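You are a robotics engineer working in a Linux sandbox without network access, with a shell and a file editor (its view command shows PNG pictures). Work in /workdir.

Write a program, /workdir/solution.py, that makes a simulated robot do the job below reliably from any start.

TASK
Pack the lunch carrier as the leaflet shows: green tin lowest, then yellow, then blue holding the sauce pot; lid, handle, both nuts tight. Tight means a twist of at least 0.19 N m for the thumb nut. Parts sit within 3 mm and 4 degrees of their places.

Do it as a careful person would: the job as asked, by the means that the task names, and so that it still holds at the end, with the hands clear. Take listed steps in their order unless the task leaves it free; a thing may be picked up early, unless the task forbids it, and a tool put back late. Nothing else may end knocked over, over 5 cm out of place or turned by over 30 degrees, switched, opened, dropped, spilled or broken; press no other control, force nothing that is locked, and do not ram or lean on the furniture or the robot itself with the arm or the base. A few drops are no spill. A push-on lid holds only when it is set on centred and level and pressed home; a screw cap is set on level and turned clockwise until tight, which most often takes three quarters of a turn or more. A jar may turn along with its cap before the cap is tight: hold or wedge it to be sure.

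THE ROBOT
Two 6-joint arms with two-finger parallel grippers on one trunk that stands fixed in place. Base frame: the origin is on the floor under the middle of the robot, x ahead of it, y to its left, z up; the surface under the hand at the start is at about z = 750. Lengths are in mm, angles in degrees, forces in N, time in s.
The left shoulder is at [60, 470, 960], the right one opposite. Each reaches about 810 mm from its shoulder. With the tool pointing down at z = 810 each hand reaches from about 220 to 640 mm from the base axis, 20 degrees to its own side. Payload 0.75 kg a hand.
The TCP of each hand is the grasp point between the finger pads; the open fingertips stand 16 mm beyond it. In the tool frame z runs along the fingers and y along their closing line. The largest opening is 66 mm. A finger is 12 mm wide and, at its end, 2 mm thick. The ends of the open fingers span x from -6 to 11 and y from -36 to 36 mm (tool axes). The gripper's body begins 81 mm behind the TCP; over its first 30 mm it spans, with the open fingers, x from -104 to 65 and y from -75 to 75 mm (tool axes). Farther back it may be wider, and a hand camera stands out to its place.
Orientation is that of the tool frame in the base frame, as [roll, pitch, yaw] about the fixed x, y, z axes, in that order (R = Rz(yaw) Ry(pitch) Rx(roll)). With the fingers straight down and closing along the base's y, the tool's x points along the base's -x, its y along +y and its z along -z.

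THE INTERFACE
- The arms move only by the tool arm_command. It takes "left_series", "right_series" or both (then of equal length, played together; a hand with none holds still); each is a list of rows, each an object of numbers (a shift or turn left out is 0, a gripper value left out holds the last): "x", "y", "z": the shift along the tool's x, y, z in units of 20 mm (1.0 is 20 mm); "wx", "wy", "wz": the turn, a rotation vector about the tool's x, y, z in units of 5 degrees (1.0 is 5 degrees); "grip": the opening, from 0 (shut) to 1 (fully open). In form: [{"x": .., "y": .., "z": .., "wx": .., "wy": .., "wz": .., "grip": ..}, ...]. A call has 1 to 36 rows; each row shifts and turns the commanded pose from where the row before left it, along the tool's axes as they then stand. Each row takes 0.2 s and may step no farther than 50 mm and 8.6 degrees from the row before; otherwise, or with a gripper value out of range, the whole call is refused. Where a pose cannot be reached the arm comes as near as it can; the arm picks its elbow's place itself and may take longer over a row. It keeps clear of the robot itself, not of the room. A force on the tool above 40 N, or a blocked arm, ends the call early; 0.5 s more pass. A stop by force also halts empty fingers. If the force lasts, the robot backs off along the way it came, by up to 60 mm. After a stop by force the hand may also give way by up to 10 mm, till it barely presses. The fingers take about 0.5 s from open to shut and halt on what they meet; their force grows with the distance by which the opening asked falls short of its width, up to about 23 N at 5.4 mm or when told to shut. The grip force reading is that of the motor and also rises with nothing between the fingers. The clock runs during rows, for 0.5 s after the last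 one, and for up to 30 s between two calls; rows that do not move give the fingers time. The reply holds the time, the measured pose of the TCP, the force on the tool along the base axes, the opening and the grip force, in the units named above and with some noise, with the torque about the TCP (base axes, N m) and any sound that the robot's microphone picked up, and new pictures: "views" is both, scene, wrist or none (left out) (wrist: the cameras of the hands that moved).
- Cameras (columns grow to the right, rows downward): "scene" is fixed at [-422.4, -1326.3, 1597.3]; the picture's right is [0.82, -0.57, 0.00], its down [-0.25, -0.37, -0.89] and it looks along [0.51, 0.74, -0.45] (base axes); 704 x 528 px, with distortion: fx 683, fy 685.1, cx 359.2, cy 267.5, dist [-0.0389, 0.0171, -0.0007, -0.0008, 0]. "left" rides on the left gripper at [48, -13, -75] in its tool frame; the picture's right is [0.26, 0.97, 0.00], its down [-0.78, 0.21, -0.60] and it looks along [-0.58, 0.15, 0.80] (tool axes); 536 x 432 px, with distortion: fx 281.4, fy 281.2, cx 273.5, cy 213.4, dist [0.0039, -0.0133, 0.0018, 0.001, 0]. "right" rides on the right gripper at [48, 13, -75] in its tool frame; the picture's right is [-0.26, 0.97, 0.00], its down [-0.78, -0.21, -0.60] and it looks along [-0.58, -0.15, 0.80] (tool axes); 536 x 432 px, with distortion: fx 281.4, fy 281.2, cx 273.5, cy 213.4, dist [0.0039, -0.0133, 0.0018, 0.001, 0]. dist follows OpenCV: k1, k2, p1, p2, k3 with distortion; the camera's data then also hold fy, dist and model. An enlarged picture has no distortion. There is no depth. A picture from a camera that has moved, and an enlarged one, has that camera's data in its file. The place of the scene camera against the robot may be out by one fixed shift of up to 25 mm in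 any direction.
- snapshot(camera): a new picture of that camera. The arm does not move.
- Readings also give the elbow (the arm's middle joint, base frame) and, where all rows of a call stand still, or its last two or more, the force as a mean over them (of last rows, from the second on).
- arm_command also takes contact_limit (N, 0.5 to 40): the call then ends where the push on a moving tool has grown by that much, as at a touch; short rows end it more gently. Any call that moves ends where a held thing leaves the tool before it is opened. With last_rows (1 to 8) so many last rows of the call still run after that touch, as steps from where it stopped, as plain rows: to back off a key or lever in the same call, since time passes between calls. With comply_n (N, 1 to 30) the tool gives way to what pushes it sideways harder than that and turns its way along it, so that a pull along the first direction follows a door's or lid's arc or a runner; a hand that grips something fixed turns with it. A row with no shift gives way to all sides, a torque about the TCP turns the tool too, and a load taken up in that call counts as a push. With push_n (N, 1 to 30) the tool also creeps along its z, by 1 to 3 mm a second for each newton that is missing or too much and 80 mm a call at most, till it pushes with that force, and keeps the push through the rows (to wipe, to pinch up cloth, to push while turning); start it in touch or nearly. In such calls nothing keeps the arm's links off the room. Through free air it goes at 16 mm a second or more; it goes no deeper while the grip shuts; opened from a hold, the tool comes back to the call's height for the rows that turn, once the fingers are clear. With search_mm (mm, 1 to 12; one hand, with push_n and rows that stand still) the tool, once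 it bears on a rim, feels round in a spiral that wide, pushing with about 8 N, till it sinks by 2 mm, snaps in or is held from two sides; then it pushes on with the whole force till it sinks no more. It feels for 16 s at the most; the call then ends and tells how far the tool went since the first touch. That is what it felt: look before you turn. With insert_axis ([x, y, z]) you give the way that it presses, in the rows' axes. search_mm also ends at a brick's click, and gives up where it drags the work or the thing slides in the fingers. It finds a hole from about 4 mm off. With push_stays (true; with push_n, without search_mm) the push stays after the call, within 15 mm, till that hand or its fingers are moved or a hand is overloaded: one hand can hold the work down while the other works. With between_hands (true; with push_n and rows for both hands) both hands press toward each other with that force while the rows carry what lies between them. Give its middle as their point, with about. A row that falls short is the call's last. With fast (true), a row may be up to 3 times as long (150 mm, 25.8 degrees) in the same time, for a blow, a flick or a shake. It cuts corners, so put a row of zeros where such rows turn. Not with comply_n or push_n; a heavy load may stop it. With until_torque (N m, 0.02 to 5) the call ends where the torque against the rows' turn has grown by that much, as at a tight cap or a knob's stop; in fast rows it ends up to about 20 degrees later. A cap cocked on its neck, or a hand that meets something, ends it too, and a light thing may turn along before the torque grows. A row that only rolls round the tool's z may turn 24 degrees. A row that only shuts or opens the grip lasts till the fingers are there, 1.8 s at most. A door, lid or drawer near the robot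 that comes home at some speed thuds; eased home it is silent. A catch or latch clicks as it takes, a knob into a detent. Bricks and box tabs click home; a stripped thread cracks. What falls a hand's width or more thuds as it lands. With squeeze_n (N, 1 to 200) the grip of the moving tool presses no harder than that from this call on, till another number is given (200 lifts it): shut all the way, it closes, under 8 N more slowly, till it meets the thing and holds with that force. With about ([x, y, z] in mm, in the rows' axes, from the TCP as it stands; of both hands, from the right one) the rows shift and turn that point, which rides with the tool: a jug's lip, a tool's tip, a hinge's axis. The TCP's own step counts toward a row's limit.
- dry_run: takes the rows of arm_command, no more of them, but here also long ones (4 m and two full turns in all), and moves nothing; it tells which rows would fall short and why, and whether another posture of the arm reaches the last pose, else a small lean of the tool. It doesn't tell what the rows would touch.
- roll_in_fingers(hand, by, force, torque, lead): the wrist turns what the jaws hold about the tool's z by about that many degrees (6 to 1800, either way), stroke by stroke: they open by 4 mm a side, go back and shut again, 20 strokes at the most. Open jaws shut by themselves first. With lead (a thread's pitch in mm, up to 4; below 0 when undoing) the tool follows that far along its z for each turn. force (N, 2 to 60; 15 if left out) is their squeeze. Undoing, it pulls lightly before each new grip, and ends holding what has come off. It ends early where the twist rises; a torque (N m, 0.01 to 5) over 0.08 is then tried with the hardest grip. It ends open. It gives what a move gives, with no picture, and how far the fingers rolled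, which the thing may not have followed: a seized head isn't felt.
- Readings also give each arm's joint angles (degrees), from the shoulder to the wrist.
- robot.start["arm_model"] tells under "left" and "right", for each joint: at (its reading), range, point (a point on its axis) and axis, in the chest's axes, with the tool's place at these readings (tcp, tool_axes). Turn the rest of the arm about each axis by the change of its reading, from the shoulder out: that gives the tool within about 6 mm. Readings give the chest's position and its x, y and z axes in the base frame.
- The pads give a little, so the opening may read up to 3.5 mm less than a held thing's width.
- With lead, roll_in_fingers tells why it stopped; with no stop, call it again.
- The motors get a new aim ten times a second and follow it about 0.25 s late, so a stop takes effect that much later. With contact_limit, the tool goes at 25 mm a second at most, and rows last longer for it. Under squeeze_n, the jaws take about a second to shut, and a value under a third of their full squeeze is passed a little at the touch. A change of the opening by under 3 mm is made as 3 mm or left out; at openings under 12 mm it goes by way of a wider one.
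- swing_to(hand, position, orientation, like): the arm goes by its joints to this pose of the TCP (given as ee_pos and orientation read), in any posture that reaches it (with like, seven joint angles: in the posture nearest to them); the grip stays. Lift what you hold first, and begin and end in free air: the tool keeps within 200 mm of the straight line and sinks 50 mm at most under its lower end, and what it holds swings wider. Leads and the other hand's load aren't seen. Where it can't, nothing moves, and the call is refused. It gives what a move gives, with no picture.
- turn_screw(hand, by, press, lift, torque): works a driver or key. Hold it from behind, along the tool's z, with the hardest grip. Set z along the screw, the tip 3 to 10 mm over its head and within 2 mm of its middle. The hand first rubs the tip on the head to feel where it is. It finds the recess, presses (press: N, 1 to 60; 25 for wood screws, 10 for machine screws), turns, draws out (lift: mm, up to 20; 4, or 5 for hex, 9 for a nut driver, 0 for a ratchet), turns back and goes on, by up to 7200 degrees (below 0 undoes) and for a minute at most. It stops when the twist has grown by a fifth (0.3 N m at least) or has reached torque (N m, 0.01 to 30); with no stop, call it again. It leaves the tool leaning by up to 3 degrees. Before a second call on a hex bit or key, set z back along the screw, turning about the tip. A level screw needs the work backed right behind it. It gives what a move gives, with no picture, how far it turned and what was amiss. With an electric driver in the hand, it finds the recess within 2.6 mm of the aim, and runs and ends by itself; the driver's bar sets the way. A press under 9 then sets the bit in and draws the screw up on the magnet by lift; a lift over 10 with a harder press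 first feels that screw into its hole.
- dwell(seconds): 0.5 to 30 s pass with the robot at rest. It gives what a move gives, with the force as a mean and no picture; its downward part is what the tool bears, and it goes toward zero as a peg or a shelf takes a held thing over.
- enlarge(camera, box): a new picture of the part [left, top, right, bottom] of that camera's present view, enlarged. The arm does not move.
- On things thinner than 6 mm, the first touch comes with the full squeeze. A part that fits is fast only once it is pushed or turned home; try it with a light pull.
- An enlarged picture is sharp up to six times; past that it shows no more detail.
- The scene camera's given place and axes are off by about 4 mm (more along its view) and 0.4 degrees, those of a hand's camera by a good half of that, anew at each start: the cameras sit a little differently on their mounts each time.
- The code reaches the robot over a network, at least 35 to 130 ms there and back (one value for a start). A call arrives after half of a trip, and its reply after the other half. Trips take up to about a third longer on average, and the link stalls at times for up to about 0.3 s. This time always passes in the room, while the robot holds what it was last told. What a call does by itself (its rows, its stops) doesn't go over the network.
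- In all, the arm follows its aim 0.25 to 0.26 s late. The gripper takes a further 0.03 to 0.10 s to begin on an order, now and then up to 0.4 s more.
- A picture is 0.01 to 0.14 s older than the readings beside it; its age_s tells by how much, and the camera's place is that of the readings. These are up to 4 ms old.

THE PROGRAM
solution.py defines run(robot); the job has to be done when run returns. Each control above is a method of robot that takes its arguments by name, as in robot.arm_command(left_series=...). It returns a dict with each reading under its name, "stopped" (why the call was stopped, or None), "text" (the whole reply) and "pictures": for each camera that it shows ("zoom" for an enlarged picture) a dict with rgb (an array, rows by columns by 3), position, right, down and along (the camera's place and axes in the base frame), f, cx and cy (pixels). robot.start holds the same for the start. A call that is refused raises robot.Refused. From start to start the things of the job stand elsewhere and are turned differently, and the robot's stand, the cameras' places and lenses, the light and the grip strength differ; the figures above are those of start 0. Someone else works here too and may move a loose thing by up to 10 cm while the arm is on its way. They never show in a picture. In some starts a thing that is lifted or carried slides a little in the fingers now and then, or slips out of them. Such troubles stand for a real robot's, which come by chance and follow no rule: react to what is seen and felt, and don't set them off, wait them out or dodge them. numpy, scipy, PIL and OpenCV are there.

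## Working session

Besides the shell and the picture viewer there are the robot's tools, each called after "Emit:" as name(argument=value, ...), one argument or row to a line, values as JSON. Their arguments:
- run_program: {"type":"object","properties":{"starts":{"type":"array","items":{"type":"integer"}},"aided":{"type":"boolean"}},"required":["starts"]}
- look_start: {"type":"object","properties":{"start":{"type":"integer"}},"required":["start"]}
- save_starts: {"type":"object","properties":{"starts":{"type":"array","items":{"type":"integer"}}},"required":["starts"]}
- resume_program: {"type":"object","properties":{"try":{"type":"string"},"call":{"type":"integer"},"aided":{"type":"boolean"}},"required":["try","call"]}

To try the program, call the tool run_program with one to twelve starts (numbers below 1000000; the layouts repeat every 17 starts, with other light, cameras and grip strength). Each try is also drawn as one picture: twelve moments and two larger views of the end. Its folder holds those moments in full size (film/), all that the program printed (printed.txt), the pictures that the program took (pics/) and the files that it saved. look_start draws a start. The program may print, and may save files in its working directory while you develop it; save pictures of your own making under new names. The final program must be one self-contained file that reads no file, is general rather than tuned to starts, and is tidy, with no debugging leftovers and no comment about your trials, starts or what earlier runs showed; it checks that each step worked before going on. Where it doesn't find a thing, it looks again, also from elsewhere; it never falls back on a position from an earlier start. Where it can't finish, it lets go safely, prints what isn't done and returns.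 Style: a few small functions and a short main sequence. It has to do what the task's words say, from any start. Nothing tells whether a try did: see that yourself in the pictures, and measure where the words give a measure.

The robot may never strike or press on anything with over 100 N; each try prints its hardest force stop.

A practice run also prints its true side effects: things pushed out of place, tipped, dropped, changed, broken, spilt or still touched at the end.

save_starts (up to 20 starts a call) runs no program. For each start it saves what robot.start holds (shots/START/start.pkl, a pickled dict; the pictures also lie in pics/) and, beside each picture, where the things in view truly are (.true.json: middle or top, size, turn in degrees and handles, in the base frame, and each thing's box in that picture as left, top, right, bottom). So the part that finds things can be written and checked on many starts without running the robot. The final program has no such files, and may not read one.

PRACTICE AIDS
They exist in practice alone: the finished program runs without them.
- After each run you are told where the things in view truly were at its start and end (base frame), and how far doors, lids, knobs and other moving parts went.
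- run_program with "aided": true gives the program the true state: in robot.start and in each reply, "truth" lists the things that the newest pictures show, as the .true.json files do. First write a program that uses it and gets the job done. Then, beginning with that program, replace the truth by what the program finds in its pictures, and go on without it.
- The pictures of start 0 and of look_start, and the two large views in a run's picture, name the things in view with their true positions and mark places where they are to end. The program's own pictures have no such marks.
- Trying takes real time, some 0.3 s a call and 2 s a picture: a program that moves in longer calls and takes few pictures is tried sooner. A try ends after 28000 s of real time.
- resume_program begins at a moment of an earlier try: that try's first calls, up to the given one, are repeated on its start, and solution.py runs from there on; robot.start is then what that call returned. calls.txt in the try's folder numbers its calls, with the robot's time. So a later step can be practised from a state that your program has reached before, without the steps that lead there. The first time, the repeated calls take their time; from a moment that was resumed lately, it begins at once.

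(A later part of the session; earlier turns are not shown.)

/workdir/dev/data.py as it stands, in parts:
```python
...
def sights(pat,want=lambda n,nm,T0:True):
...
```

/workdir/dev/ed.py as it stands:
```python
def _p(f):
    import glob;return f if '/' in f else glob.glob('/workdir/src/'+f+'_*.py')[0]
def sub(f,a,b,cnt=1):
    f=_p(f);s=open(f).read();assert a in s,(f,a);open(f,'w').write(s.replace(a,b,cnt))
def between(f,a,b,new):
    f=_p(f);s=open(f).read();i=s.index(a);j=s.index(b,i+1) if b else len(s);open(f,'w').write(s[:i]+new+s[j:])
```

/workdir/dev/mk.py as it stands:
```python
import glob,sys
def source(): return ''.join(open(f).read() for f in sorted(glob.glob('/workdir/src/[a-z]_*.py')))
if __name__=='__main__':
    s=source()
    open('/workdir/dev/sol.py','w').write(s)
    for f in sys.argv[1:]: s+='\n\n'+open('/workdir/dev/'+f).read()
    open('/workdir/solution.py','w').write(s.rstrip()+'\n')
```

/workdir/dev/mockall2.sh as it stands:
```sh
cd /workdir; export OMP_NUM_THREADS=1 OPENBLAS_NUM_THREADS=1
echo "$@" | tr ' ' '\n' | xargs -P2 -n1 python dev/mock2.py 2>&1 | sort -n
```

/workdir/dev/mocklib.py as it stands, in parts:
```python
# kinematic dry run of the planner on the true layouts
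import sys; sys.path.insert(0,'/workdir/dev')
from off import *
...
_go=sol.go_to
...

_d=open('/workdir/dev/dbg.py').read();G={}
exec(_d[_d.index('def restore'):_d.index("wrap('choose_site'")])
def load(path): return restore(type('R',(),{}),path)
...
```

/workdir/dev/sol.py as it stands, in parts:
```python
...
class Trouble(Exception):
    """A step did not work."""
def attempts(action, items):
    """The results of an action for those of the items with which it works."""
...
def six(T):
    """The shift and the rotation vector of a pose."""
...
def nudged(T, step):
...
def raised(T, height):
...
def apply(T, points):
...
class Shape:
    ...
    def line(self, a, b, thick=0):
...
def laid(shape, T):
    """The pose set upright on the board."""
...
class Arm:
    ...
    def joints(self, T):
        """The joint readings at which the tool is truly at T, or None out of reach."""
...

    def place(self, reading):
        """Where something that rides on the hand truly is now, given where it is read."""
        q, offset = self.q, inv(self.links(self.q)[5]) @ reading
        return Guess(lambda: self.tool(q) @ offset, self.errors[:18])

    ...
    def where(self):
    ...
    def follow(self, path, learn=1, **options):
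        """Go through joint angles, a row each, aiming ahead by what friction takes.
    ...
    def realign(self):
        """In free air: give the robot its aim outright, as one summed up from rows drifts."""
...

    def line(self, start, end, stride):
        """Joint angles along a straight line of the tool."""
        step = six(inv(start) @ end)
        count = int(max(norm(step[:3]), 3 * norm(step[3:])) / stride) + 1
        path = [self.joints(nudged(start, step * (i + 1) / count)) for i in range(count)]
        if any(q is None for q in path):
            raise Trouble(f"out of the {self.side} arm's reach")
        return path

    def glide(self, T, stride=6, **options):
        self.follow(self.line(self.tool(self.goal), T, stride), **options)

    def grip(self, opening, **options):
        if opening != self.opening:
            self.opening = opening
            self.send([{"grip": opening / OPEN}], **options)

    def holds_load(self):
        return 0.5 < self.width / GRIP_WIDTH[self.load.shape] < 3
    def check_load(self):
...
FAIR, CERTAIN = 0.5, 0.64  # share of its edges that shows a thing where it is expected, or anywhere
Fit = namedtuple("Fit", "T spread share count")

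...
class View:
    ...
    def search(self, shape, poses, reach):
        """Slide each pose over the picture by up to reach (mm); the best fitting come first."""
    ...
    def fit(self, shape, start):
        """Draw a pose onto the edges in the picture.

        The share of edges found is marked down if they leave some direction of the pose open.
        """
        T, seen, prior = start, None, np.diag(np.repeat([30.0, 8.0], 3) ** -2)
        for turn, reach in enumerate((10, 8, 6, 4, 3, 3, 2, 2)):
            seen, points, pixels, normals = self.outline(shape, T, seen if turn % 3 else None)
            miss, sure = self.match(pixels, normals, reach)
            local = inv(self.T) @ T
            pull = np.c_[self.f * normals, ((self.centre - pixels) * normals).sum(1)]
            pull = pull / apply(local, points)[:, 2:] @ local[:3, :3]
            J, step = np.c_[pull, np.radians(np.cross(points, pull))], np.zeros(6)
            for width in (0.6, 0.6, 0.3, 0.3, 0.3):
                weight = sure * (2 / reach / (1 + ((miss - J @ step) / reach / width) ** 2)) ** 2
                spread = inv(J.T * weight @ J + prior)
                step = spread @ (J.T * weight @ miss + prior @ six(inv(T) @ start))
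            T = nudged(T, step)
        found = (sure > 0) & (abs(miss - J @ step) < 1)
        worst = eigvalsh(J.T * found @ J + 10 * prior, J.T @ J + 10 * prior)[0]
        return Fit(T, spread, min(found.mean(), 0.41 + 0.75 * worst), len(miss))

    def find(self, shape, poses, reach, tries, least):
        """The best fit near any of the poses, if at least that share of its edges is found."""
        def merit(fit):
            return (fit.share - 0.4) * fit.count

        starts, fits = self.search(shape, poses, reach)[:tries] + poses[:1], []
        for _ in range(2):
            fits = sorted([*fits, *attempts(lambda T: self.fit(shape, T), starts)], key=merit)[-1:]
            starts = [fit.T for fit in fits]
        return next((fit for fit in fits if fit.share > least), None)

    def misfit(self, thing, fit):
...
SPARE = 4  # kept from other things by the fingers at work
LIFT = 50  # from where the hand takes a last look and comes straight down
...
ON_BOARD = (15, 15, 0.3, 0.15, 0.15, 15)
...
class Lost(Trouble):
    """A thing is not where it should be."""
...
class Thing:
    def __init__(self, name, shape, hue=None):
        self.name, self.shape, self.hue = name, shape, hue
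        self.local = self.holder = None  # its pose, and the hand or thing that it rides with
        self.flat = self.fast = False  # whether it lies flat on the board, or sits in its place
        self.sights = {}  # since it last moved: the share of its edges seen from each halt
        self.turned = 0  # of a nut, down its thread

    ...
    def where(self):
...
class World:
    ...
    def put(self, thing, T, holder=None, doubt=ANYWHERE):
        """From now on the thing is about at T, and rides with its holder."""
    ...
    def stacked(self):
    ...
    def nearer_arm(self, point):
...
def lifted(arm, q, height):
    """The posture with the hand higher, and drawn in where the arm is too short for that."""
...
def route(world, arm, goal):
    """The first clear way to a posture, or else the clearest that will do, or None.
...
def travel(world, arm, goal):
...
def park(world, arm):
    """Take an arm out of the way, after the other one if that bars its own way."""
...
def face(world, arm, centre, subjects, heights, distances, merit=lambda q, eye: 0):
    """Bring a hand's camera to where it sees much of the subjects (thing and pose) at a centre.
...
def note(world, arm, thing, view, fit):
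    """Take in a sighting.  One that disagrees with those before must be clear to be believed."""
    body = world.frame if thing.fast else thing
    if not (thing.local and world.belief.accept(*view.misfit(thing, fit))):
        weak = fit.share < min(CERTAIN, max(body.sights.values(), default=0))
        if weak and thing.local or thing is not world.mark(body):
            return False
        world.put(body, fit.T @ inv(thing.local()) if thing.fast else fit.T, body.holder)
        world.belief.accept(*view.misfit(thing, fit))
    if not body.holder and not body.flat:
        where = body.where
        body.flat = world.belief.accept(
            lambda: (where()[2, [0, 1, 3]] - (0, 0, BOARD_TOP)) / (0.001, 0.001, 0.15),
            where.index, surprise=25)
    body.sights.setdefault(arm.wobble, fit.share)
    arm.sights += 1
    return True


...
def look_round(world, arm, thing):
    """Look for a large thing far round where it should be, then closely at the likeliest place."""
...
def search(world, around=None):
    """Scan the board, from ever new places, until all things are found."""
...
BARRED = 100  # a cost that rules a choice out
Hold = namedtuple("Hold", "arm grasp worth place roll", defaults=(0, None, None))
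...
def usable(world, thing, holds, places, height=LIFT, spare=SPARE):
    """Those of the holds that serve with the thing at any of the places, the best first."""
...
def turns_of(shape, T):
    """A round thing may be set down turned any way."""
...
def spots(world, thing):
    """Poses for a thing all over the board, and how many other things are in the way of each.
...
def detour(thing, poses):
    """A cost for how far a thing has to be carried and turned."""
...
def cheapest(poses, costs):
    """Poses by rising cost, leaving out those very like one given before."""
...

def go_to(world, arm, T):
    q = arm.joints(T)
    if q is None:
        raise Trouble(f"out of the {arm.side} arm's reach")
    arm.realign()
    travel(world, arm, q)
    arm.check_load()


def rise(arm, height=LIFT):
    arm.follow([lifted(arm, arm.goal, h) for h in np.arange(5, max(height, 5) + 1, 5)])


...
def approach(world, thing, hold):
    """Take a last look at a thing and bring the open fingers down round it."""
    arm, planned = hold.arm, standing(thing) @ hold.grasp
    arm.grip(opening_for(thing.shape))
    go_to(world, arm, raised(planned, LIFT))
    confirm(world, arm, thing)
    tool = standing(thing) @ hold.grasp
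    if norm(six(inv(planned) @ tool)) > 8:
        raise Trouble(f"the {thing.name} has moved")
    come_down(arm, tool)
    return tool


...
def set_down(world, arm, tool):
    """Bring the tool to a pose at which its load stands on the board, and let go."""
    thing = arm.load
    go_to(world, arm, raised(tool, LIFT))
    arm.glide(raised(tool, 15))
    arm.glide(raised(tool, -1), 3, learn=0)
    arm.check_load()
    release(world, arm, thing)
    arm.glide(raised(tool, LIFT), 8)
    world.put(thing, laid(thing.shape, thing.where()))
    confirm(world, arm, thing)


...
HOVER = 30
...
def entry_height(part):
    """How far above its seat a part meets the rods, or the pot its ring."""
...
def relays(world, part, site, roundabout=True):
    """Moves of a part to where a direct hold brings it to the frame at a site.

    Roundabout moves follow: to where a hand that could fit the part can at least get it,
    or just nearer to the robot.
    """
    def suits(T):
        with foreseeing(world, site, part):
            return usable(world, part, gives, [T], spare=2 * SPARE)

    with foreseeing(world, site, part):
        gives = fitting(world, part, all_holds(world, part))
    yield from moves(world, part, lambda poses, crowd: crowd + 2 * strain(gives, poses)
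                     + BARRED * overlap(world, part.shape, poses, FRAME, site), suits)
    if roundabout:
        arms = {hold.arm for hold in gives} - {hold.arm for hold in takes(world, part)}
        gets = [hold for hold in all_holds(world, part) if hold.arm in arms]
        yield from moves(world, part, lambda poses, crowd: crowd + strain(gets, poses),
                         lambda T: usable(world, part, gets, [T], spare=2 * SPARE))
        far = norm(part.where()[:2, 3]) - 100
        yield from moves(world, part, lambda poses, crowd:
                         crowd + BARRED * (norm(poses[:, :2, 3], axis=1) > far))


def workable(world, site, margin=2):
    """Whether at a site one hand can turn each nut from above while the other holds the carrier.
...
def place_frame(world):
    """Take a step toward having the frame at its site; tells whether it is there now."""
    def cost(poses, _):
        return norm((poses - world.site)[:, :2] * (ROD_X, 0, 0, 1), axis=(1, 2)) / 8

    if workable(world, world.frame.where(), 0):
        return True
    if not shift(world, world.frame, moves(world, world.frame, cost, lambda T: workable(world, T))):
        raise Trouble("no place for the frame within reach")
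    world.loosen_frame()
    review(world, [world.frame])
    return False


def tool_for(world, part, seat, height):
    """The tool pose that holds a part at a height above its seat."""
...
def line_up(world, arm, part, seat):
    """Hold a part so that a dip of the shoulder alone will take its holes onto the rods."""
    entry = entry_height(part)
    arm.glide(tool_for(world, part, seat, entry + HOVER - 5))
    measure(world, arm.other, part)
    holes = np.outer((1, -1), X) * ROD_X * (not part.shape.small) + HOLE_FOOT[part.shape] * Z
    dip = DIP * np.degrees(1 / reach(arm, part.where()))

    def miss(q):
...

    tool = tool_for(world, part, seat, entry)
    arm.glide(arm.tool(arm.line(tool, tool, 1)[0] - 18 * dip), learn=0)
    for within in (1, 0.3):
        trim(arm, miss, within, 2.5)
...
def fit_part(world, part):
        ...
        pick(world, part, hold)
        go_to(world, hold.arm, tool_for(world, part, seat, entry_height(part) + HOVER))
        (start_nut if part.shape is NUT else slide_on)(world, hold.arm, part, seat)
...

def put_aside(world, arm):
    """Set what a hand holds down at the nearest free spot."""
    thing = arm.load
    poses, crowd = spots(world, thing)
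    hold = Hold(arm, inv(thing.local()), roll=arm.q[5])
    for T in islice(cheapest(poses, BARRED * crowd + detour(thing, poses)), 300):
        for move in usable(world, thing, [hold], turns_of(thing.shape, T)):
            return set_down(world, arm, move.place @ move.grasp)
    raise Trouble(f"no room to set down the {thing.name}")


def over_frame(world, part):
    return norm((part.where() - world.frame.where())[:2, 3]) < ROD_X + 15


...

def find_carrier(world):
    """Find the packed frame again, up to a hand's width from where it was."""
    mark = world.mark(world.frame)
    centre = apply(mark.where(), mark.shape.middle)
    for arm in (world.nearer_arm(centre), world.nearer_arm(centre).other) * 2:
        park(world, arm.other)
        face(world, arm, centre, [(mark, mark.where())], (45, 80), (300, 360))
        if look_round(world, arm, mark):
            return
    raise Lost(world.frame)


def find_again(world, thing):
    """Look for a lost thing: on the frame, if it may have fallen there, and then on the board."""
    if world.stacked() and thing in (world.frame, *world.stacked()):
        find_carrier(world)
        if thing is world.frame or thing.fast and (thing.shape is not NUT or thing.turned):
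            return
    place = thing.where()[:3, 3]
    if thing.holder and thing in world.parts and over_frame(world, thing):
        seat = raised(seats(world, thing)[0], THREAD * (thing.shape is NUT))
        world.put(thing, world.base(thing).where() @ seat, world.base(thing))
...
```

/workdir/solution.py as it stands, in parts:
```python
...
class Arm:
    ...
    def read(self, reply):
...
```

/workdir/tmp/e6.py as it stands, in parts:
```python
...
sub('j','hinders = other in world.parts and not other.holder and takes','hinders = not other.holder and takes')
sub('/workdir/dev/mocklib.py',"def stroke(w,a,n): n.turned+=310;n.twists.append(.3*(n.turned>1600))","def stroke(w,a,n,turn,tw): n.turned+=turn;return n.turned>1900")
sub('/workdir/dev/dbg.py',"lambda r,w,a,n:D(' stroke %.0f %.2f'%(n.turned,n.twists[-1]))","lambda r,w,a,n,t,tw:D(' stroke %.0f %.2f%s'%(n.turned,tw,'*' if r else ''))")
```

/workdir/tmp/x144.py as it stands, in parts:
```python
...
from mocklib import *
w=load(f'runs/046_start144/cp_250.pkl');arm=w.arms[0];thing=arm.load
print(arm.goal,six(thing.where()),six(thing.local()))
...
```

```bash
cd /workdir; cat > tmp/e47.py <<'EOF'
import sys; sys.path.insert(0,'/workdir/dev')
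from ed import *
# merit
sub('e','"T spread share count"','"T spread share merit"')
sub('e','''        return Fit(T, spread, min(found.mean(), 0.41 + 0.75 * worst), len(miss))
''','''        share = min(found.mean(), 0.41 + 0.75 * worst)
        return Fit(T, spread, share, (share - 0.4) * len(miss))
''')
between('e','        def merit(fit):','        return next((fit for','''        starts, fits = self.search(shape, poses, reach)[:tries] + poses[:1], []
        for _ in range(2):
            fits += attempts(lambda T: self.fit(shape, T), starts)
            fits = sorted(fits, key=lambda fit: fit.merit)[-1:]
            starts = [fit.T for fit in fits]
''')
sub('g','weak = fit.share < min(CERTAIN, max(body.sights.values(), default=0))','weak = fit.share < CERTAIN and fit.merit < sum(body.sights.values())')
sub('g','body.sights.setdefault(arm.wobble, fit.share)','body.sights.setdefault(arm.wobble, fit.merit)')
sub('f','since it last moved: the share of its edges seen from each halt','since it last moved: how well it was seen from each halt')
sub('/workdir/dev/dbg.py','b.count','b.merit/(b.share-.4+1e-9)')
sub('/workdir/dev/dbg.py','f.count','f.merit/(f.share-.4+1e-9)')
# go_to
between('j','def go_to(','def rise','''def go_to(world, arm, T, height=0):
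    """Bring the tool to a pose, or to a height above it."""
    goal = lifted(arm, arm.reaching(T), height)
    arm.realign()
    travel(world, arm, goal)
    arm.check_load()


''')
sub('j','go_to(world, arm, raised(planned, LIFT))','go_to(world, arm, planned, LIFT)')
sub('j','go_to(world, arm, raised(tool, LIFT))','go_to(world, arm, tool, LIFT)')
between('d','    def line(self, start','    def grip(','''    def glide(self, T, stride=6, **options):
        """Move the tool along a straight line."""
        start = self.tool(self.goal)
        step = six(inv(start) @ T)
        count = int(max(norm(step[:3]), 3 * norm(step[3:])) / stride) + 1
        path = [self.reaching(nudged(start, step * (i + 1) / count)) for i in range(count)]
        self.follow(path, **options)

''')
sub('d','''    def place(self, reading):''','''    def reaching(self, T):
        q = self.joints(T)
        if q is None:
            raise Trouble(f"out of the {self.side} arm's reach")
        return q

    def place(self, reading):''')
sub('k','''    tool = tool_for(world, part, seat, entry)
    arm.glide(arm.tool(arm.line(tool, tool, 1)[0] - 18 * dip), learn=0)
''','''    arm.glide(arm.tool(arm.reaching(tool_for(world, part, seat, entry)) - 18 * dip), learn=0)
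''')
sub('k','go_to(world, hold.arm, tool_for(world, part, seat, entry_height(part) + HOVER))','go_to(world, hold.arm, tool_for(world, part, seat, entry_height(part)), HOVER)')
# put aside
between('l','def put_aside','def over_frame','''def put_aside(world, arm):
    """Set what a hand holds down at the nearest free spot that it has a way to."""
    thing = arm.load
    poses, crowd = spots(world, thing)
    hold = Hold(arm, inv(thing.local()), roll=arm.q[5])
    for T in islice(cheapest(poses, BARRED * crowd + detour(thing, poses)), 600):
        for move in usable(world, thing, [hold], turns_of(thing.shape, T))[:2]:
            tool = move.place @ move.grasp
            if route(world, arm, lifted(arm, arm.reaching(tool), LIFT)):
                return set_down(world, arm, tool)
    raise Trouble(f"no room to set down the {thing.name}")


''')
between('l','def find_carrier','def find_again','''def find_carrier(world):
    """Find the packed frame again, up to a hand's width from where it was.

    If a part hides it that is on the rods but not yet in its place, it stands right below that.
    """
    mark, top = world.mark(world.frame), world.stacked()[-1]
    centre = apply(mark.where(), mark.shape.middle)
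    for arm in (world.nearer_arm(centre), world.nearer_arm(centre).other) * 2:
        park(world, arm.other)
        face(world, arm, centre, [(mark, mark.where())], (45, 80), (300, 360))
        if look_round(world, arm, mark):
            return
        if not (top.fast or top.shape.small) and look_round(world, arm, top):
            if over_frame(world, top):
                T = top.where()
                world.put(world.frame, laid(top.shape, T), doubt=ON_BOARD)
                return world.put(top, T, world.frame)
    raise Lost(world.frame)


''')
# relays
sub('k','''            return usable(world, part, gives, [T], spare=2 * SPARE)

''','''            return usable(world, part, gives, [T], spare=spare)

    spare = SPARE + SPARE / (1 + world.setbacks)
''')
sub('k','usable(world, part, gets, [T], spare=2 * SPARE))','usable(world, part, gets, [T], spare=spare))')
sub('k','workable(world, world.frame.where(), 0)','workable(world, world.frame.where(), 0.5)')
EOF
python tmp/e47.py; grep -n "\.line(" src/[d-l]*.py dev/*.py | grep -v sol.py; cat dev/mocklib.py; cat dev/mock2.py
```

```text
dev/all0.py:116:    cv2.line(im,f(lim[0],0),f(lim[1],0),(200,200,200));cv2.line(im,f(0,lim[2]),f(0,lim[3]),(200,200,200))
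dev/all0.py:124:    cv2.line(im,f(0,0,2),f(1,0,2),(200,200,200))
dev/all0.py:150:        s.solids.append(hull(np.r_[ring(r,z0,x),ring(r,z1,x)]));return s.line((x,0,z0),(x,0,z1),r,n)
dev/all0.py:156:                s.line(lo[i-1],lo[i],n=ns and ns[i]).line(hi[i-1],hi[i],n=ns and ns[i])
dev/all0.py:157:            s.line(lo[i],hi[i],n=2)
dev/all0.py:187:        s.solids.append(hull([[x,y,z+p.zl] for x in (-32,32) for y,z,_ in ring(p.pr,0)]));s.line((-18,0,p.zl),(18,0,p.zl),p.pr)
dev/all0.py:254:        cv2.line(im,f(u-t),f(u+t),(0,255,255) if ww>0 and abs(dd)<1 else (255,0,255),1,cv2.LINE_AA,4)
dev/dbg.py:19:        cv2.line(im,f(u-t),f(u+t),(0,255,255) if ww>0 and abs(dd)<1 else (255,0,255),1,cv2.LINE_AA,4)
dev/off.py:15:        cv2.line(im,f(u-t),f(u+t),(0,255,255) if ww>0 and abs(dd)<1 else (255,0,255),1,cv2.LINE_AA,4)
dev/util.py:26:    cv2.line(im,f(lim[0],0),f(lim[1],0),(200,200,200));cv2.line(im,f(0,lim[2]),f(0,lim[3]),(200,200,200))
dev/util.py:34:    cv2.line(im,f(0,0,2),f(1,0,2),(200,200,200))
dev/vis0.py:22:        s.solids.append(hull(np.r_[ring(r,z0,x),ring(r,z1,x)]));return s.line((x,0,z0),(x,0,z1),r,n)
dev/vis0.py:28:                s.line(lo[i-1],lo[i],n=ns and ns[i]).line(hi[i-1],hi[i],n=ns and ns[i])
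dev/vis0.py:29:            s.line(lo[i],hi[i],n=2)
dev/vis0.py:59:        s.solids.append(hull([[x,y,z+p.zl] for x in (-32,32) for y,z,_ in ring(p.pr,0)]));s.line((-18,0,p.zl),(18,0,p.zl),p.pr)
dev/vis0.py:126:        cv2.line(im,f(u-t),f(u+t),(0,255,255) if ww>0 and abs(dd)<1 else (255,0,255),1,cv2.LINE_AA,4)
# kinematic dry run of the planner on the true layouts
import sys; sys.path.insert(0,'/workdir/dev')
from off import *
import json
def layout(s):
    seen={}
    for f in glob.glob(f'/workdir/shots/{s}/pics/*.true.json'):
        d=json.load(open(f))
        for t in (d if isinstance(d,list) else d.get('things',d)): seen[(t['name'],tuple(t['centre']))]=t
    return list(seen.values())
def follow(a,path,learn=1,**k): a.q=a.goal=path[-1];a.reading=a.links(a.q)[5];a.rows=getattr(a,'rows',0)+len(path)
def grip(a,o,**k): a.opening=o;a.width=o or 22
def check(a):
    if a.load: a.width=GRIP_WIDTH[a.load.shape]
Arm.realign=lambda a:0;Arm.follow=follow;Arm.grip=grip;Arm.check_load=check
def look(w,a,t,reach=0): s=(w.frame if t.fast else t).sights;s[len(s)]=1;t.flat=t.where()[2,2]>.995;return True
sol.look=look
out=[]
_pick=sol.pick
def pick(w,t,m):
    out.append('%s:%s%d>(%d,%d,%d)'%(t.name.split()[0],m.arm.side[0],angle(m.grasp[:3,2],-Z),*six(m.place)[[0,1,5]]) if m.place[2,3]<760 else '%s:%s%d'%(t.name.split()[0].upper(),m.arm.side[0],angle(m.grasp[:3,2],-Z)));_pick(w,t,m)
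sol.pick=pick
def stroke(w,a,n,turn,tw): n.turned+=turn;return n.turned>1900
sol.stroke=stroke
_go=sol.go_to
def go_to(w,a,T):
    if angle(T[:3,2],-Z)>44.5 and not a.load: out.append('hold:%s%d'%(a.side[0],angle(T[:3,2],-Z)))
    _go(w,a,T)
sol.go_to=go_to

_d=open('/workdir/dev/dbg.py').read();G={}
exec(_d[_d.index('def restore'):_d.index("wrap('choose_site'")])
def load(path): return restore(type('R',(),{}),path)
def setup(s,jig=0):
    rng=np.random.default_rng(s);st=pickle.load(open(f'/workdir/shots/{s%17}/start.pkl','rb'));w=World(type('R',(),{'start':st,'Refused':Trouble}));out.clear()
    TT=layout(s%17);b=[t for t in TT if 'bamboo' in t['name']][0];w.put(w.board,pose([*b['centre'][:2],758],(b['yaw']+90)*Z))
    for a in w.arms: w.belief.x[a.errors[12:15]]=rng.normal(0,5,3)*(s>16)
    for t in TT:
        for th in w.missing():
            if t['name'].replace(' food','').endswith(th.name) and 'pitcher' not in t['name']:
                T=pose(t['centre'],t['tilt']*np.sign(t['centre'][0]-b['centre'][0])*Y)@pose(-t['size'][2]/2*Z,t['yaw']*Z);w.put(th,T);look(w,0,th);break
    if jig:
        th=w.things[rng.integers(9)]
        for _ in range(50):
            T=pose(np.r_[rng.uniform(-jig,jig,2),0])@th.where()
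            if not in_the_way(w,th,T) and abs(T[0,3]-b['centre'][0])<115: w.put(th,T);look(w,0,th);break
    for a in w.arms: park(w,a)
    w.parts[6:]=sorted(w.parts[6:],key=lambda n:n.where()[1,3])
    return w
sm=lambda hs:sorted({h.arm.side[0]+'%d'%round(angle(h.grasp[:3,2],-Z)) for h in hs})
import sys; sys.path.insert(0,'/workdir/dev')
from mocklib import *
import mocklib
jig=float(os.environ.get('JIG',0));upto=int(os.environ.get('UPTO',99))
sol.recover=lambda w,t:None
sol.print=lambda e:out.append('!'+str(e)[:14].replace(' ','_'))
for s in map(int,sys.argv[1:]):
    t0=time.time();w=setup(s,jig);res='ok'
    for name,*step in list(plan(w))[1:upto]:
        if not persist(w,*step): res='FAILED '+name;break
    print(s,res,len(out),' '.join(out) if res!='ok' or os.environ.get('V') else '!'*sum(o[0]=='!' for o in out),'| %.0fs'%(time.time()-t0),flush=True)
```

```bash
cd /workdir; python - <<'EOF'
import sys; sys.path.insert(0,'/workdir/dev')
from ed import *
sub('/workdir/dev/mocklib.py','def go_to(w,a,T):','def go_to(w,a,T,h=0):')
sub('/workdir/dev/mocklib.py','_go(w,a,T)\n','_go(w,a,T,h)\n')
EOF
grep -n "go_to" dev/dbg.py dev/log.py; python dev/mk.py; cat > tmp/x144b.py <<'EOF'
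import sys; sys.path.insert(0,'/workdir/dev')
from mocklib import *
w=load(f'runs/046_start144/cp_250.pkl');arm=w.arms[0];thing=arm.load
t0=time.time();put_aside(w,arm);print(six(thing.where()).round(),time.time()-t0)
EOF
OMP_NUM_THREADS=1 python tmp/x144b.py; time sh dev/mockall2.sh 0 1 2 3 4 5 6 7 8 9 10 11 12 13 14 15 16
```

```text
[547. 107. 758.   0.  -0. 119.] 2.6656644344329834
0 ok 15  | 57s
1 ok 15  | 37s
2 ok 16  | 48s
3 ok 13  | 40s
4 ok 18  | 49s
5 ok 14  | 46s
6 ok 18  | 48s
7 ok 14  | 38s
8 ok 16  | 39s
9 ok 14  | 37s
10 ok 15  | 38s
11 ok 15  | 44s
12 ok 16  | 39s
13 ok 15  | 48s
14 ok 16  | 51s
15 ok 15  | 39s
16 ok 14  | 30s
real	6m20.687s
user	12m6.449s
sys	0m2.440s
```

```bash
cd /workdir; python dev/mk.py; wc solution.py; awk 'length>100{print FILENAME": "FNR}' solution.py; python -m pyflakes solution.py 2>&1 | head; python - <<'EOF'
import ast,re
s=open('/workdir/solution.py').read();t=ast.parse(s)
names=set()
for n in ast.walk(t):
    if isinstance(n,(ast.FunctionDef,ast.ClassDef)): names.add(n.name)
    if isinstance(n,ast.Name) and isinstance(n.ctx,ast.Store): names.add(n.id)
    if isinstance(n,ast.alias): names.add(n.asname or n.name)
    if isinstance(n,ast.Attribute) and isinstance(n.ctx,ast.Store): names.add(n.attr)
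print([n for n in names if len(re.findall(r'\b'+n+r'\b',s))<2])
for f in ast.walk(t):
    if isinstance(f,ast.FunctionDef):
        used={n.id for n in ast.walk(f) if isinstance(n,ast.Name) and isinstance(n.ctx,ast.Load)}
        st={n.id for n in ast.walk(f) if isinstance(n,ast.Name) and isinstance(n.ctx,ast.Store)}|{a.arg for a in f.args.args}
        if st-used-{'_','self'}: print(f.name,st-used)
import builtins
loads={n.id for n in ast.walk(t) if isinstance(n,ast.Name) and isinstance(n.ctx,ast.Load)}
args={a.arg for a in ast.walk(t) if isinstance(a,ast.arg)}
print(loads-names-args-set(dir(builtins)))
EOF
grep -n "open(\|truth\|pickle\|print(" solution.py; cp -r src src_047
```

```text
 2079 11816 89739 solution.py
python3.13: No module named pyflakes
['run', '__call__', '__matmul__']
set()
1352:def footprint(shape, poses):
1361:    (a, radii), (b, other_radii) = footprint(shape, poses), footprint(other, T)
1371:    centres, radii = footprint(shape, poses)
2049:            print(error)
2076:            print("Not done: " + "; ".join([name, *(later for later, *_ in steps)]))
```

Emit:
run_program(
  starts=[160,161,162,163,164,165,166,167,168,169],
)

```text
start 160: the program ran to its end; ended at 1756 s after 850 calls; force stops 0; side effects: none; picture: runs/047_start160/film.png
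truly, at the start (base frame, mm): carrier frame middle [480.0, -3.0, 839.0], turned -90.0 degrees; green food tin middle [483.0, 183.0, 779.0], turned -90.0 degrees; yellow food tin middle [400.0, -163.0, 779.0], turned -174.0 degrees; blue food tin middle [361.0, 383.0, 779.0], turned 117.0 degrees; red sauce pot middle [327.0, 215.0, 767.0], turned 178.0 degrees; carrier lid middle [492.0, -332.0, 768.0], turned -90.0 degrees; carrier handle middle [345.0, 50.0, 781.0], turned 78.0 degrees; thumb nut middle [553.0, -191.0, 765.0], turned 48.0 degrees; thumb nut middle [382.0, -306.0, 765.0], turned 143.0 degrees; long bamboo board middle [445.0, -3.0, 754.0], turned -90.0 degrees; rice crumb middle [600.0, -198.0, 753.0], turned 50.0 degrees; rice crumb middle [607.0, -132.0, 753.0], turned 120.0 degrees; rice crumb middle [612.0, -176.0, 753.0], turned -90.0 degrees; lunch leaflet middle [663.0, 15.0, 874.0], turned -90.0 degrees; rice crumb middle [640.0, -152.0, 753.0], turned -20.0 degrees
truly, at the end (base frame, mm): carrier frame middle [431.0, -4.0, 839.0], turned -85.0 degrees; green food tin middle [431.0, -4.0, 787.0], turned -84.0 degrees; yellow food tin middle [431.0, -4.0, 824.0], turned 96.0 degrees; blue food tin middle [430.0, -5.0, 862.0], turned -85.0 degrees; red sauce pot middle [430.0, -6.0, 865.0], turned 152.0 degrees; carrier lid middle [430.0, -4.0, 889.0], turned -85.0 degrees; carrier handle middle [430.0, -4.0, 922.0], turned 96.0 degrees; thumb nut middle [424.0, 64.0, 914.0], turned -41.0 degrees; thumb nut middle [437.0, -72.0, 914.0], turned -108.0 degrees; rice crumb middle [600.0, -198.0, 753.0], turned 50.0 degrees; pitcher lid middle [853.0, -480.0, 985.0], turned -170.0 degrees

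start 161: the program ran to its end; ended at 1799 s after 877 calls; force stops 0; side effects: none; picture: runs/047_start161/film.png
truly, at the start (base frame, mm): carrier frame middle [530.0, 0.0, 839.0], turned -90.0 degrees; green food tin middle [535.0, 185.0, 779.0], turned -90.0 degrees; yellow food tin middle [437.0, -173.0, 779.0], turned -155.0 degrees; blue food tin middle [531.0, 354.0, 779.0], turned 158.0 degrees; red sauce pot middle [400.0, 222.0, 769.0], turned 35.0 degrees; carrier lid middle [503.0, -376.0, 768.0], turned -8.0 degrees; carrier handle middle [420.0, 5.0, 781.0], turned -90.0 degrees; thumb nut middle [565.0, -135.0, 765.0], turned -90.0 degrees; thumb nut middle [592.0, -217.0, 765.0], turned 162.0 degrees; long bamboo board middle [495.0, 0.0, 754.0], turned -90.0 degrees; lunch leaflet middle [713.0, 15.0, 874.0], turned -90.0 degrees
truly, at the end (base frame, mm): carrier frame middle [438.0, -121.0, 839.0], turned -80.0 degrees; green food tin middle [439.0, -122.0, 787.0], turned -80.0 degrees; yellow food tin middle [439.0, -122.0, 824.0], turned -80.0 degrees; blue food tin middle [438.0, -122.0, 862.0], turned 100.0 degrees; red sauce pot middle [439.0, -121.0, 865.0], turned 17.0 degrees; carrier lid middle [438.0, -121.0, 889.0], turned 100.0 degrees; carrier handle middle [438.0, -120.0, 922.0], turned -80.0 degrees; thumb nut middle [426.0, -54.0, 914.0], turned -169.0 degrees; thumb nut middle [451.0, -188.0, 914.0], turned 108.0 degrees

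start 162: the program ran to its end; ended at 1688 s after 849 calls; force stops 0; side effects: none; picture: runs/047_start162/film.png
truly, at the start (base frame, mm): carrier frame middle [430.0, -64.0, 839.0], turned -90.0 degrees; green food tin middle [435.0, 121.0, 779.0], turned -90.0 degrees; yellow food tin middle [351.0, -249.0, 779.0], turned -90.0 degrees; blue food tin middle [413.0, 310.0, 779.0], turned 33.0 degrees; red sauce pot middle [296.0, 61.0, 769.0], turned 35.0 degrees; carrier lid middle [460.0, -434.0, 768.0], turned 12.0 degrees; carrier handle middle [320.0, -59.0, 781.0], turned -90.0 degrees; thumb nut middle [436.0, -176.0, 765.0], turned -13.0 degrees; thumb nut middle [497.0, -248.0, 765.0], turned -66.0 degrees; long bamboo board middle [395.0, -64.0, 754.0], turned -90.0 degrees; lunch leaflet middle [613.0, -35.0, 874.0], turned -90.0 degrees; rice crumb middle [550.0, -248.0, 753.0], turned 50.0 degrees; rice crumb middle [562.0, -226.0, 753.0], turned -90.0 degrees; rice crumb middle [557.0, -182.0, 753.0], turned 120.0 degrees; rice crumb middle [590.0, -202.0, 753.0], turned -20.0 degrees; rice crumb middle [622.0, -214.0, 753.0], turned -170.0 degrees
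truly, at the end (base frame, mm): carrier frame middle [380.0, -19.0, 839.0], turned -87.0 degrees; green food tin middle [381.0, -20.0, 787.0], turned -88.0 degrees; yellow food tin middle [380.0, -18.0, 824.0], turned 93.0 degrees; blue food tin middle [380.0, -19.0, 862.0], turned -87.0 degrees; red sauce pot middle [380.0, -18.0, 865.0], turned 11.0 degrees; carrier lid middle [380.0, -19.0, 889.0], turned 93.0 degrees; carrier handle middle [380.0, -19.0, 922.0], turned -87.0 degrees; thumb nut middle [377.0, 49.0, 914.0], turned 66.0 degrees; thumb nut middle [383.0, -87.0, 914.0], turned 68.0 degrees; rice crumb middle [550.0, -248.0, 753.0], turned 50.0 degrees; pitcher lid middle [803.0, -530.0, 985.0], turned -170.0 degrees; rice crumb middle [562.0, -226.0, 753.0], turned -90.0 degrees; rice crumb middle [557.0, -182.0, 753.0], turned 120.0 degrees; rice crumb middle [590.0, -202.0, 753.0], turned -20.0 degrees

start 163: the program ran to its end; ended at 2075 s after 1004 calls; force stops 0; side effects: none; picture: runs/047_start163/film.png
truly, at the start (base frame, mm): carrier frame middle [471.0, 80.0, 839.0], turned -91.0 degrees; green food tin middle [479.0, 265.0, 779.0], turned -91.0 degrees; yellow food tin middle [389.0, -104.0, 779.0], turned -91.0 degrees; blue food tin middle [468.0, 446.0, 779.0], turned -150.0 degrees; red sauce pot middle [367.0, 220.0, 769.0], turned 24.0 degrees; carrier lid middle [453.0, -299.0, 768.0], turned -3.0 degrees; carrier handle middle [362.0, 87.0, 781.0], turned -91.0 degrees; thumb nut middle [492.0, -206.0, 765.0], turned -17.0 degrees; thumb nut middle [323.0, 131.0, 762.0], turned -115.0 degrees; long bamboo board middle [436.0, 81.0, 754.0], turned -91.0 degrees; lunch leaflet middle [659.0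, 69.0, 874.0], turned -89.0 degrees
truly, at the end (base frame, mm): carrier frame middle [408.0, -1.0, 839.0], turned -85.0 degrees; green food tin middle [408.0, -2.0, 787.0], turned -85.0 degrees; yellow food tin middle [407.0, -1.0, 825.0], turned -86.0 degrees; blue food tin middle [407.0, -2.0, 862.0], turned 95.0 degrees; red sauce pot middle [407.0, -2.0, 865.0], turned 0.0 degrees; carrier lid middle [407.0, -1.0, 889.0], turned 95.0 degrees; carrier handle middle [407.0, -1.0, 922.0], turned -85.0 degrees; thumb nut middle [413.0, -69.0, 914.0], turned 122.0 degrees; thumb nut middle [402.0, 66.0, 914.0], turned -129.0 degrees
lost the yellow tin
lost the yellow tin

start 164: the program ran to its end; ended at 1761 s after 903 calls; force stops 0; side effects: none; picture: runs/047_start164/film.png
truly, at the start (base frame, mm): carrier frame middle [480.0, 50.0, 839.0], turned -90.0 degrees; green food tin middle [526.0, 274.0, 779.0], turned 178.0 degrees; yellow food tin middle [400.0, -135.0, 779.0], turned -90.0 degrees; blue food tin middle [423.0, 434.0, 779.0], turned -180.0 degrees; red sauce pot middle [340.0, 196.0, 769.0], turned 57.0 degrees; carrier lid middle [507.0, -334.0, 768.0], turned 85.0 degrees; carrier handle middle [368.0, 67.0, 781.0], turned -102.0 degrees; thumb nut middle [559.0, -196.0, 761.0], turned -22.0 degrees; thumb nut middle [368.0, -262.0, 765.0], turned -117.0 degrees; long bamboo board middle [445.0, 50.0, 754.0], turned -90.0 degrees
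truly, at the end (base frame, mm): carrier frame middle [390.0, 36.0, 839.0], turned -109.0 degrees; green food tin middle [390.0, 35.0, 787.0], turned -108.0 degrees; yellow food tin middle [390.0, 36.0, 825.0], turned 71.0 degrees; blue food tin middle [389.0, 35.0, 862.0], turned 71.0 degrees; red sauce pot middle [389.0, 35.0, 865.0], turned 68.0 degrees; carrier lid middle [389.0, 36.0, 889.0], turned 71.0 degrees; carrier handle middle [389.0, 35.0, 922.0], turned -109.0 degrees; thumb nut middle [411.0, 100.0, 914.0], turned 101.0 degrees; thumb nut middle [368.0, -29.0, 914.0], turned 33.0 degrees

start 165: the program ran to its end; ended at 1915 s after 957 calls; force stops 0; side effects: none; picture: runs/047_start165/film.png
truly, at the start (base frame, mm): carrier frame middle [530.0, 100.0, 839.0], turned -90.0 degrees; green food tin middle [523.0, 278.0, 779.0], turned 5.0 degrees; yellow food tin middle [450.0, -85.0, 779.0], turned -90.0 degrees; blue food tin middle [461.0, 514.0, 779.0], turned -8.0 degrees; red sauce pot middle [437.0, 404.0, 769.0], turned 118.0 degrees; carrier lid middle [593.0, -222.0, 768.0], turned 72.0 degrees; carrier handle middle [388.0, 90.0, 781.0], turned -90.0 degrees; thumb nut middle [565.0, -35.0, 765.0], turned -90.0 degrees; thumb nut middle [439.0, 137.0, 765.0], turned -34.0 degrees; long bamboo board middle [495.0, 100.0, 754.0], turned -90.0 degrees; lunch leaflet middle [713.0, 115.0, 874.0], turned -90.0 degrees
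truly, at the end (base frame, mm): carrier frame middle [437.0, 122.0, 839.0], turned -110.0 degrees; green food tin middle [437.0, 122.0, 787.0], turned 70.0 degrees; yellow food tin middle [437.0, 123.0, 825.0], turned -110.0 degrees; blue food tin middle [436.0, 123.0, 863.0], turned -109.0 degrees; red sauce pot middle [437.0, 122.0, 866.0], turned 68.0 degrees; carrier lid middle [436.0, 123.0, 889.0], turned 70.0 degrees; carrier handle middle [436.0, 122.0, 922.0], turned -110.0 degrees; thumb nut middle [414.0, 58.0, 914.0], turned 170.0 degrees; thumb nut middle [460.0, 186.0, 914.0], turned -112.0 degrees
the left arm stopped: stopped in row 8 (left hand): the held thing left the tool; the commanded pose is now the measured one
lost the sauce pot

start 166: the program ran to its end; ended at 1642 s after 799 calls; force stops 0; side effects: none; picture: runs/047_start166/film.png
truly, at the start (base frame, mm): carrier frame middle [430.0, -50.0, 839.0], turned -90.0 degrees; green food tin middle [435.0, 135.0, 779.0], turned -90.0 degrees; yellow food tin middle [350.0, -235.0, 779.0], turned -90.0 degrees; blue food tin middle [401.0, 322.0, 779.0], turned 148.0 degrees; red sauce pot middle [276.0, 196.0, 766.0], turned 139.0 degrees; carrier lid middle [462.0, -429.0, 768.0], turned -171.0 degrees; carrier handle middle [320.0, -45.0, 781.0], turned -90.0 degrees; thumb nut middle [447.0, -276.0, 765.0], turned 107.0 degrees; thumb nut middle [349.0, -341.0, 765.0], turned 87.0 degrees; long bamboo board middle [395.0, -50.0, 754.0], turned -90.0 degrees; lunch leaflet middle [613.0, -35.0, 874.0], turned -90.0 degrees; dish rag middle [669.0, 264.0, 753.0], its own corners [[570.0, 370.0, 754.0], [652.0, 122.0, 754.0], [762.0, 159.0, 755.0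], [684.0, 404.0, 753.0]], 99% lying open
truly, at the end (base frame, mm): carrier frame middle [378.0, -26.0, 839.0], turned -90.0 degrees; green food tin middle [378.0, -27.0, 787.0], turned -90.0 degrees; yellow food tin middle [378.0, -25.0, 824.0], turned 90.0 degrees; blue food tin middle [377.0, -26.0, 862.0], turned 91.0 degrees; red sauce pot middle [378.0, -27.0, 865.0], turned 111.0 degrees; carrier lid middle [377.0, -26.0, 889.0], turned -89.0 degrees; carrier handle middle [377.0, -26.0, 922.0], turned -90.0 degrees; thumb nut middle [377.0, 42.0, 914.0], turned 124.0 degrees; thumb nut middle [378.0, -94.0, 914.0], turned 43.0 degrees; rice crumb middle [550.0, -248.0, 753.0], turned 50.0 degrees; pitcher lid middle [803.0, -530.0, 985.0], turned -170.0 degrees; rice crumb middle [562.0, -226.0, 753.0], turned -90.0 degrees; rice crumb middle [557.0, -182.0, 753.0], turned 120.0 degrees; rice crumb middle [590.0, -202.0, 753.0], turned -20.0 degrees
lost the green tin

start 167: the program ran to its end; ended at 1880 s after 948 calls; force stops 0; side effects: none; picture: runs/047_start167/film.png
truly, at the start (base frame, mm): carrier frame middle [524.0, 17.0, 839.0], turned -91.0 degrees; green food tin middle [531.0, 202.0, 779.0], turned -91.0 degrees; yellow food tin middle [442.0, -167.0, 779.0], turned -91.0 degrees; blue food tin middle [439.0, 393.0, 779.0], turned -78.0 degrees; red sauce pot middle [396.0, 162.0, 769.0], turned -17.0 degrees; carrier lid middle [561.0, -366.0, 768.0], turned 150.0 degrees; carrier handle middle [414.0, 23.0, 781.0], turned -91.0 degrees; thumb nut middle [604.0, -135.0, 760.0], turned 156.0 degrees; thumb nut middle [425.0, -297.0, 765.0], turned -42.0 degrees; long bamboo board middle [489.0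, 18.0, 754.0], turned -91.0 degrees
truly, at the end (base frame, mm): carrier frame middle [426.0, 20.0, 839.0], turned -87.0 degrees; green food tin middle [427.0, 19.0, 787.0], turned -87.0 degrees; yellow food tin middle [426.0, 20.0, 825.0], turned 93.0 degrees; blue food tin middle [425.0, 19.0, 862.0], turned -87.0 degrees; red sauce pot middle [426.0, 19.0, 865.0], turned -44.0 degrees; carrier lid middle [425.0, 20.0, 889.0], turned -87.0 degrees; carrier handle middle [425.0, 19.0, 922.0], turned -87.0 degrees; thumb nut middle [422.0, 88.0, 914.0], turned 156.0 degrees; thumb nut middle [430.0, -48.0, 914.0], turned -49.0 degrees
lost the blue tin
the left arm stopped: stopped in row 7 (left hand): the held thing left the tool; the commanded pose is now the measured one
lost the green tin

start 168: the program ran to its end; ended at 1665 s after 839 calls; force stops 0; side effects: none; picture: runs/047_start168/film.png
truly, at the start (base frame, mm): carrier frame middle [480.0, -100.0, 839.0], turned -90.0 degrees; green food tin middle [485.0, 85.0, 779.0], turned -90.0 degrees; yellow food tin middle [400.0, -285.0, 779.0], turned -90.0 degrees; blue food tin middle [410.0, 311.0, 779.0], turned 155.0 degrees; red sauce pot middle [343.0, 46.0, 769.0], turned 8.0 degrees; carrier lid middle [452.0, -474.0, 768.0], turned 147.0 degrees; carrier handle middle [370.0, -95.0, 781.0], turned -90.0 degrees; thumb nut middle [327.0, -53.0, 760.0], turned 16.0 degrees; thumb nut middle [514.0, -208.0, 765.0], turned -64.0 degrees; long bamboo board middle [445.0, -100.0, 754.0], turned -90.0 degrees; lunch leaflet middle [663.0, -85.0, 874.0], turned -90.0 degrees; rice crumb middle [612.0, -276.0, 753.0], turned -90.0 degrees; rice crumb middle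 [672.0, -264.0, 753.0], turned -170.0 degrees; dirty spoon middle [780.0, -361.0, 766.0], turned 0.0 degrees
truly, at the end (base frame, mm): carrier frame middle [427.0, -9.0, 839.0], turned -90.0 degrees; green food tin middle [427.0, -10.0, 787.0], turned -90.0 degrees; yellow food tin middle [427.0, -9.0, 825.0], turned -90.0 degrees; blue food tin middle [427.0, -9.0, 862.0], turned -90.0 degrees; red sauce pot middle [427.0, -10.0, 865.0], turned -23.0 degrees; carrier lid middle [427.0, -9.0, 889.0], turned -90.0 degrees; carrier handle middle [427.0, -9.0, 922.0], turned -90.0 degrees; thumb nut middle [428.0, 59.0, 914.0], turned -165.0 degrees; thumb nut middle [427.0, -77.0, 914.0], turned -114.0 degrees; rice crumb middle [612.0, -276.0, 753.0], turned -90.0 degrees; rice crumb middle [607.0, -232.0, 753.0], turned 120.0 degrees

start 169: the program ran to its end; ended at 1748 s after 865 calls; force stops 0; side effects: none; picture: runs/047_start169/film.png
truly, at the start (base frame, mm): carrier frame middle [523.0, -95.0, 839.0], turned -91.0 degrees; green food tin middle [571.0, 140.0, 779.0], turned 178.0 degrees; yellow food tin middle [440.0, -278.0, 779.0], turned -91.0 degrees; blue food tin middle [500.0, 322.0, 779.0], turned 9.0 degrees; red sauce pot middle [400.0, 142.0, 769.0], turned 92.0 degrees; carrier lid middle [546.0, -487.0, 768.0], turned 174.0 degrees; carrier handle middle [455.0, 53.0, 781.0], turned -174.0 degrees; thumb nut middle [584.0, 45.0, 765.0], turned -5.0 degrees; thumb nut middle [428.0, -406.0, 765.0], turned 150.0 degrees; long bamboo board middle [488.0, -94.0, 754.0], turned -91.0 degrees; rice crumb middle [650.0, -298.0, 753.0], turned 50.0 degrees; rice crumb middle [662.0, -276.0, 753.0], turned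 -90.0 degrees; rice crumb middle [690.0, -252.0, 753.0], turned -20.0 degrees; lunch leaflet middle [713.0, -85.0, 874.0], turned -90.0 degrees; rice crumb middle [722.0, -264.0, 753.0], turned -170.0 degrees
truly, at the end (base frame, mm): carrier frame middle [424.0, 0.0, 839.0], turned -84.0 degrees; green food tin middle [425.0, 0.0, 787.0], turned -83.0 degrees; yellow food tin middle [424.0, 0.0, 824.0], turned -84.0 degrees; blue food tin middle [423.0, 0.0, 862.0], turned -84.0 degrees; red sauce pot middle [424.0, -1.0, 865.0], turned 71.0 degrees; carrier lid middle [423.0, 0.0, 889.0], turned -84.0 degrees; carrier handle middle [424.0, 0.0, 922.0], turned 96.0 degrees; thumb nut middle [417.0, 68.0, 914.0], turned 114.0 degrees; thumb nut middle [431.0, -68.0, 914.0], turned 114.0 degrees; rice crumb middle [650.0, -298.0, 753.0], turned 50.0 degrees; rice crumb middle [662.0, -276.0, 753.0], turned -90.0 degrees
lost the frame
```

```bash
cd /workdir; ls runs/047_start165 | head -20; ls runs/047_start165/film; tail -40 runs/047_start165/calls.txt | cut -c1-260; cat dev/tight2.py
```

```text
calls.txt
film
film.png
pics
printed.txt
solution.py
00_0s.png
01_60s.png
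02_105s.png
03_190s.png
04_311s.png
05_431s.png
06_674s.png
07_883s.png
08_1087s.png
09_1342s.png
10_1581s.png
11_1915s.png
918 1856.3 s arm_command
919 1857.2 s arm_command
920 1858.8 s arm_command
921 1858.9 s enlarge
922 1860.8 s arm_command
923 1862.0 s arm_command
924 1863.0 s arm_command
925 1864.9 s arm_command
926 1865.9 s arm_command
927 1867.4 s arm_command
928 1867.5 s enlarge
929 1869.5 s arm_command
930 1870.6 s arm_command
931 1871.6 s arm_command
932 1872.5 s arm_command
933 1874.9 s arm_command
934 1875.9 s arm_command
935 1877.4 s arm_command
936 1877.5 s enlarge
937 1879.6 s arm_command
938 1880.6 s arm_command
939 1882.5 s arm_command
940 1883.3 s arm_command
941 1884.9 s arm_command
942 1884.9 s enlarge
943 1886.7 s arm_command
944 1888.0 s arm_command
945 1889.0 s arm_command
946 1890.2 s arm_command
947 1890.2 s enlarge
948 1892.4 s arm_command
949 1893.6 s arm_command
950 1894.7 s arm_command
951 1897.5 s arm_command
952 1898.5 s arm_command
953 1901.1 s arm_command
954 1907.2 s arm_command
955 1908.0 s swing_to
956 1914.0 s arm_command
957 1914.8 s swing_to
# per stroke: reading, true turn of nut relative to frame
import pickle,glob,numpy as np,sys
for pat in sys.argv[1:]:
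  for d in sorted(glob.glob('/workdir/runs/'+pat.replace(':','_start'))):
    f=open(d+'/log.pkl','rb');prev=None;print('\n==',d[-12:],end='');last={};pend=None;side=None
    while True:
        try: n,name,kw,r=pickle.load(f)
        except Exception: break
        if 'until_torque' in kw:
            s='left' if 'left_series' in kw else 'right';o='right' if s=='left' else 'left'
            if r[o+'_gripper_force']>10:
                if s!=side: print('\n ',n,s,'grip %.0f'%r[s+'_gripper_force'],end=': ');side=s
                pend=(abs(r[s+'_joint angles'][6]-prev[s+'_joint angles'][6]),r[s+'_torque'][2],r['stopped'],r[s+'_ee_pos'],r[s+'_grip_width'])
        elif name=='enlarge':
            T=r.get('truth') or []
            fr=[t for t in T if 'lid' in t['name'] and 'carrier' in t['name']]
            nuts=[t for t in T if 'nut' in t['name'] and t['centre'][2]>900]
            if fr and nuts:
              for t in nuts:
                key=t['centre'][1]>fr[0]['centre'][1];a=t['yaw']-fr[0]['yaw']
                if pend and np.hypot(*(np.array(pend[3])-t['centre'])[:2])<60 and key in last:
                    print('%.0f>%.0f:%.2f%s'%(pend[0],(last[key]-a+20)%360-20,pend[1],'*' if pend[2] else ''),end=' ');pend=None
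                last[key]=a
        if 'left_ee_pos' in r: prev=r
print()
```

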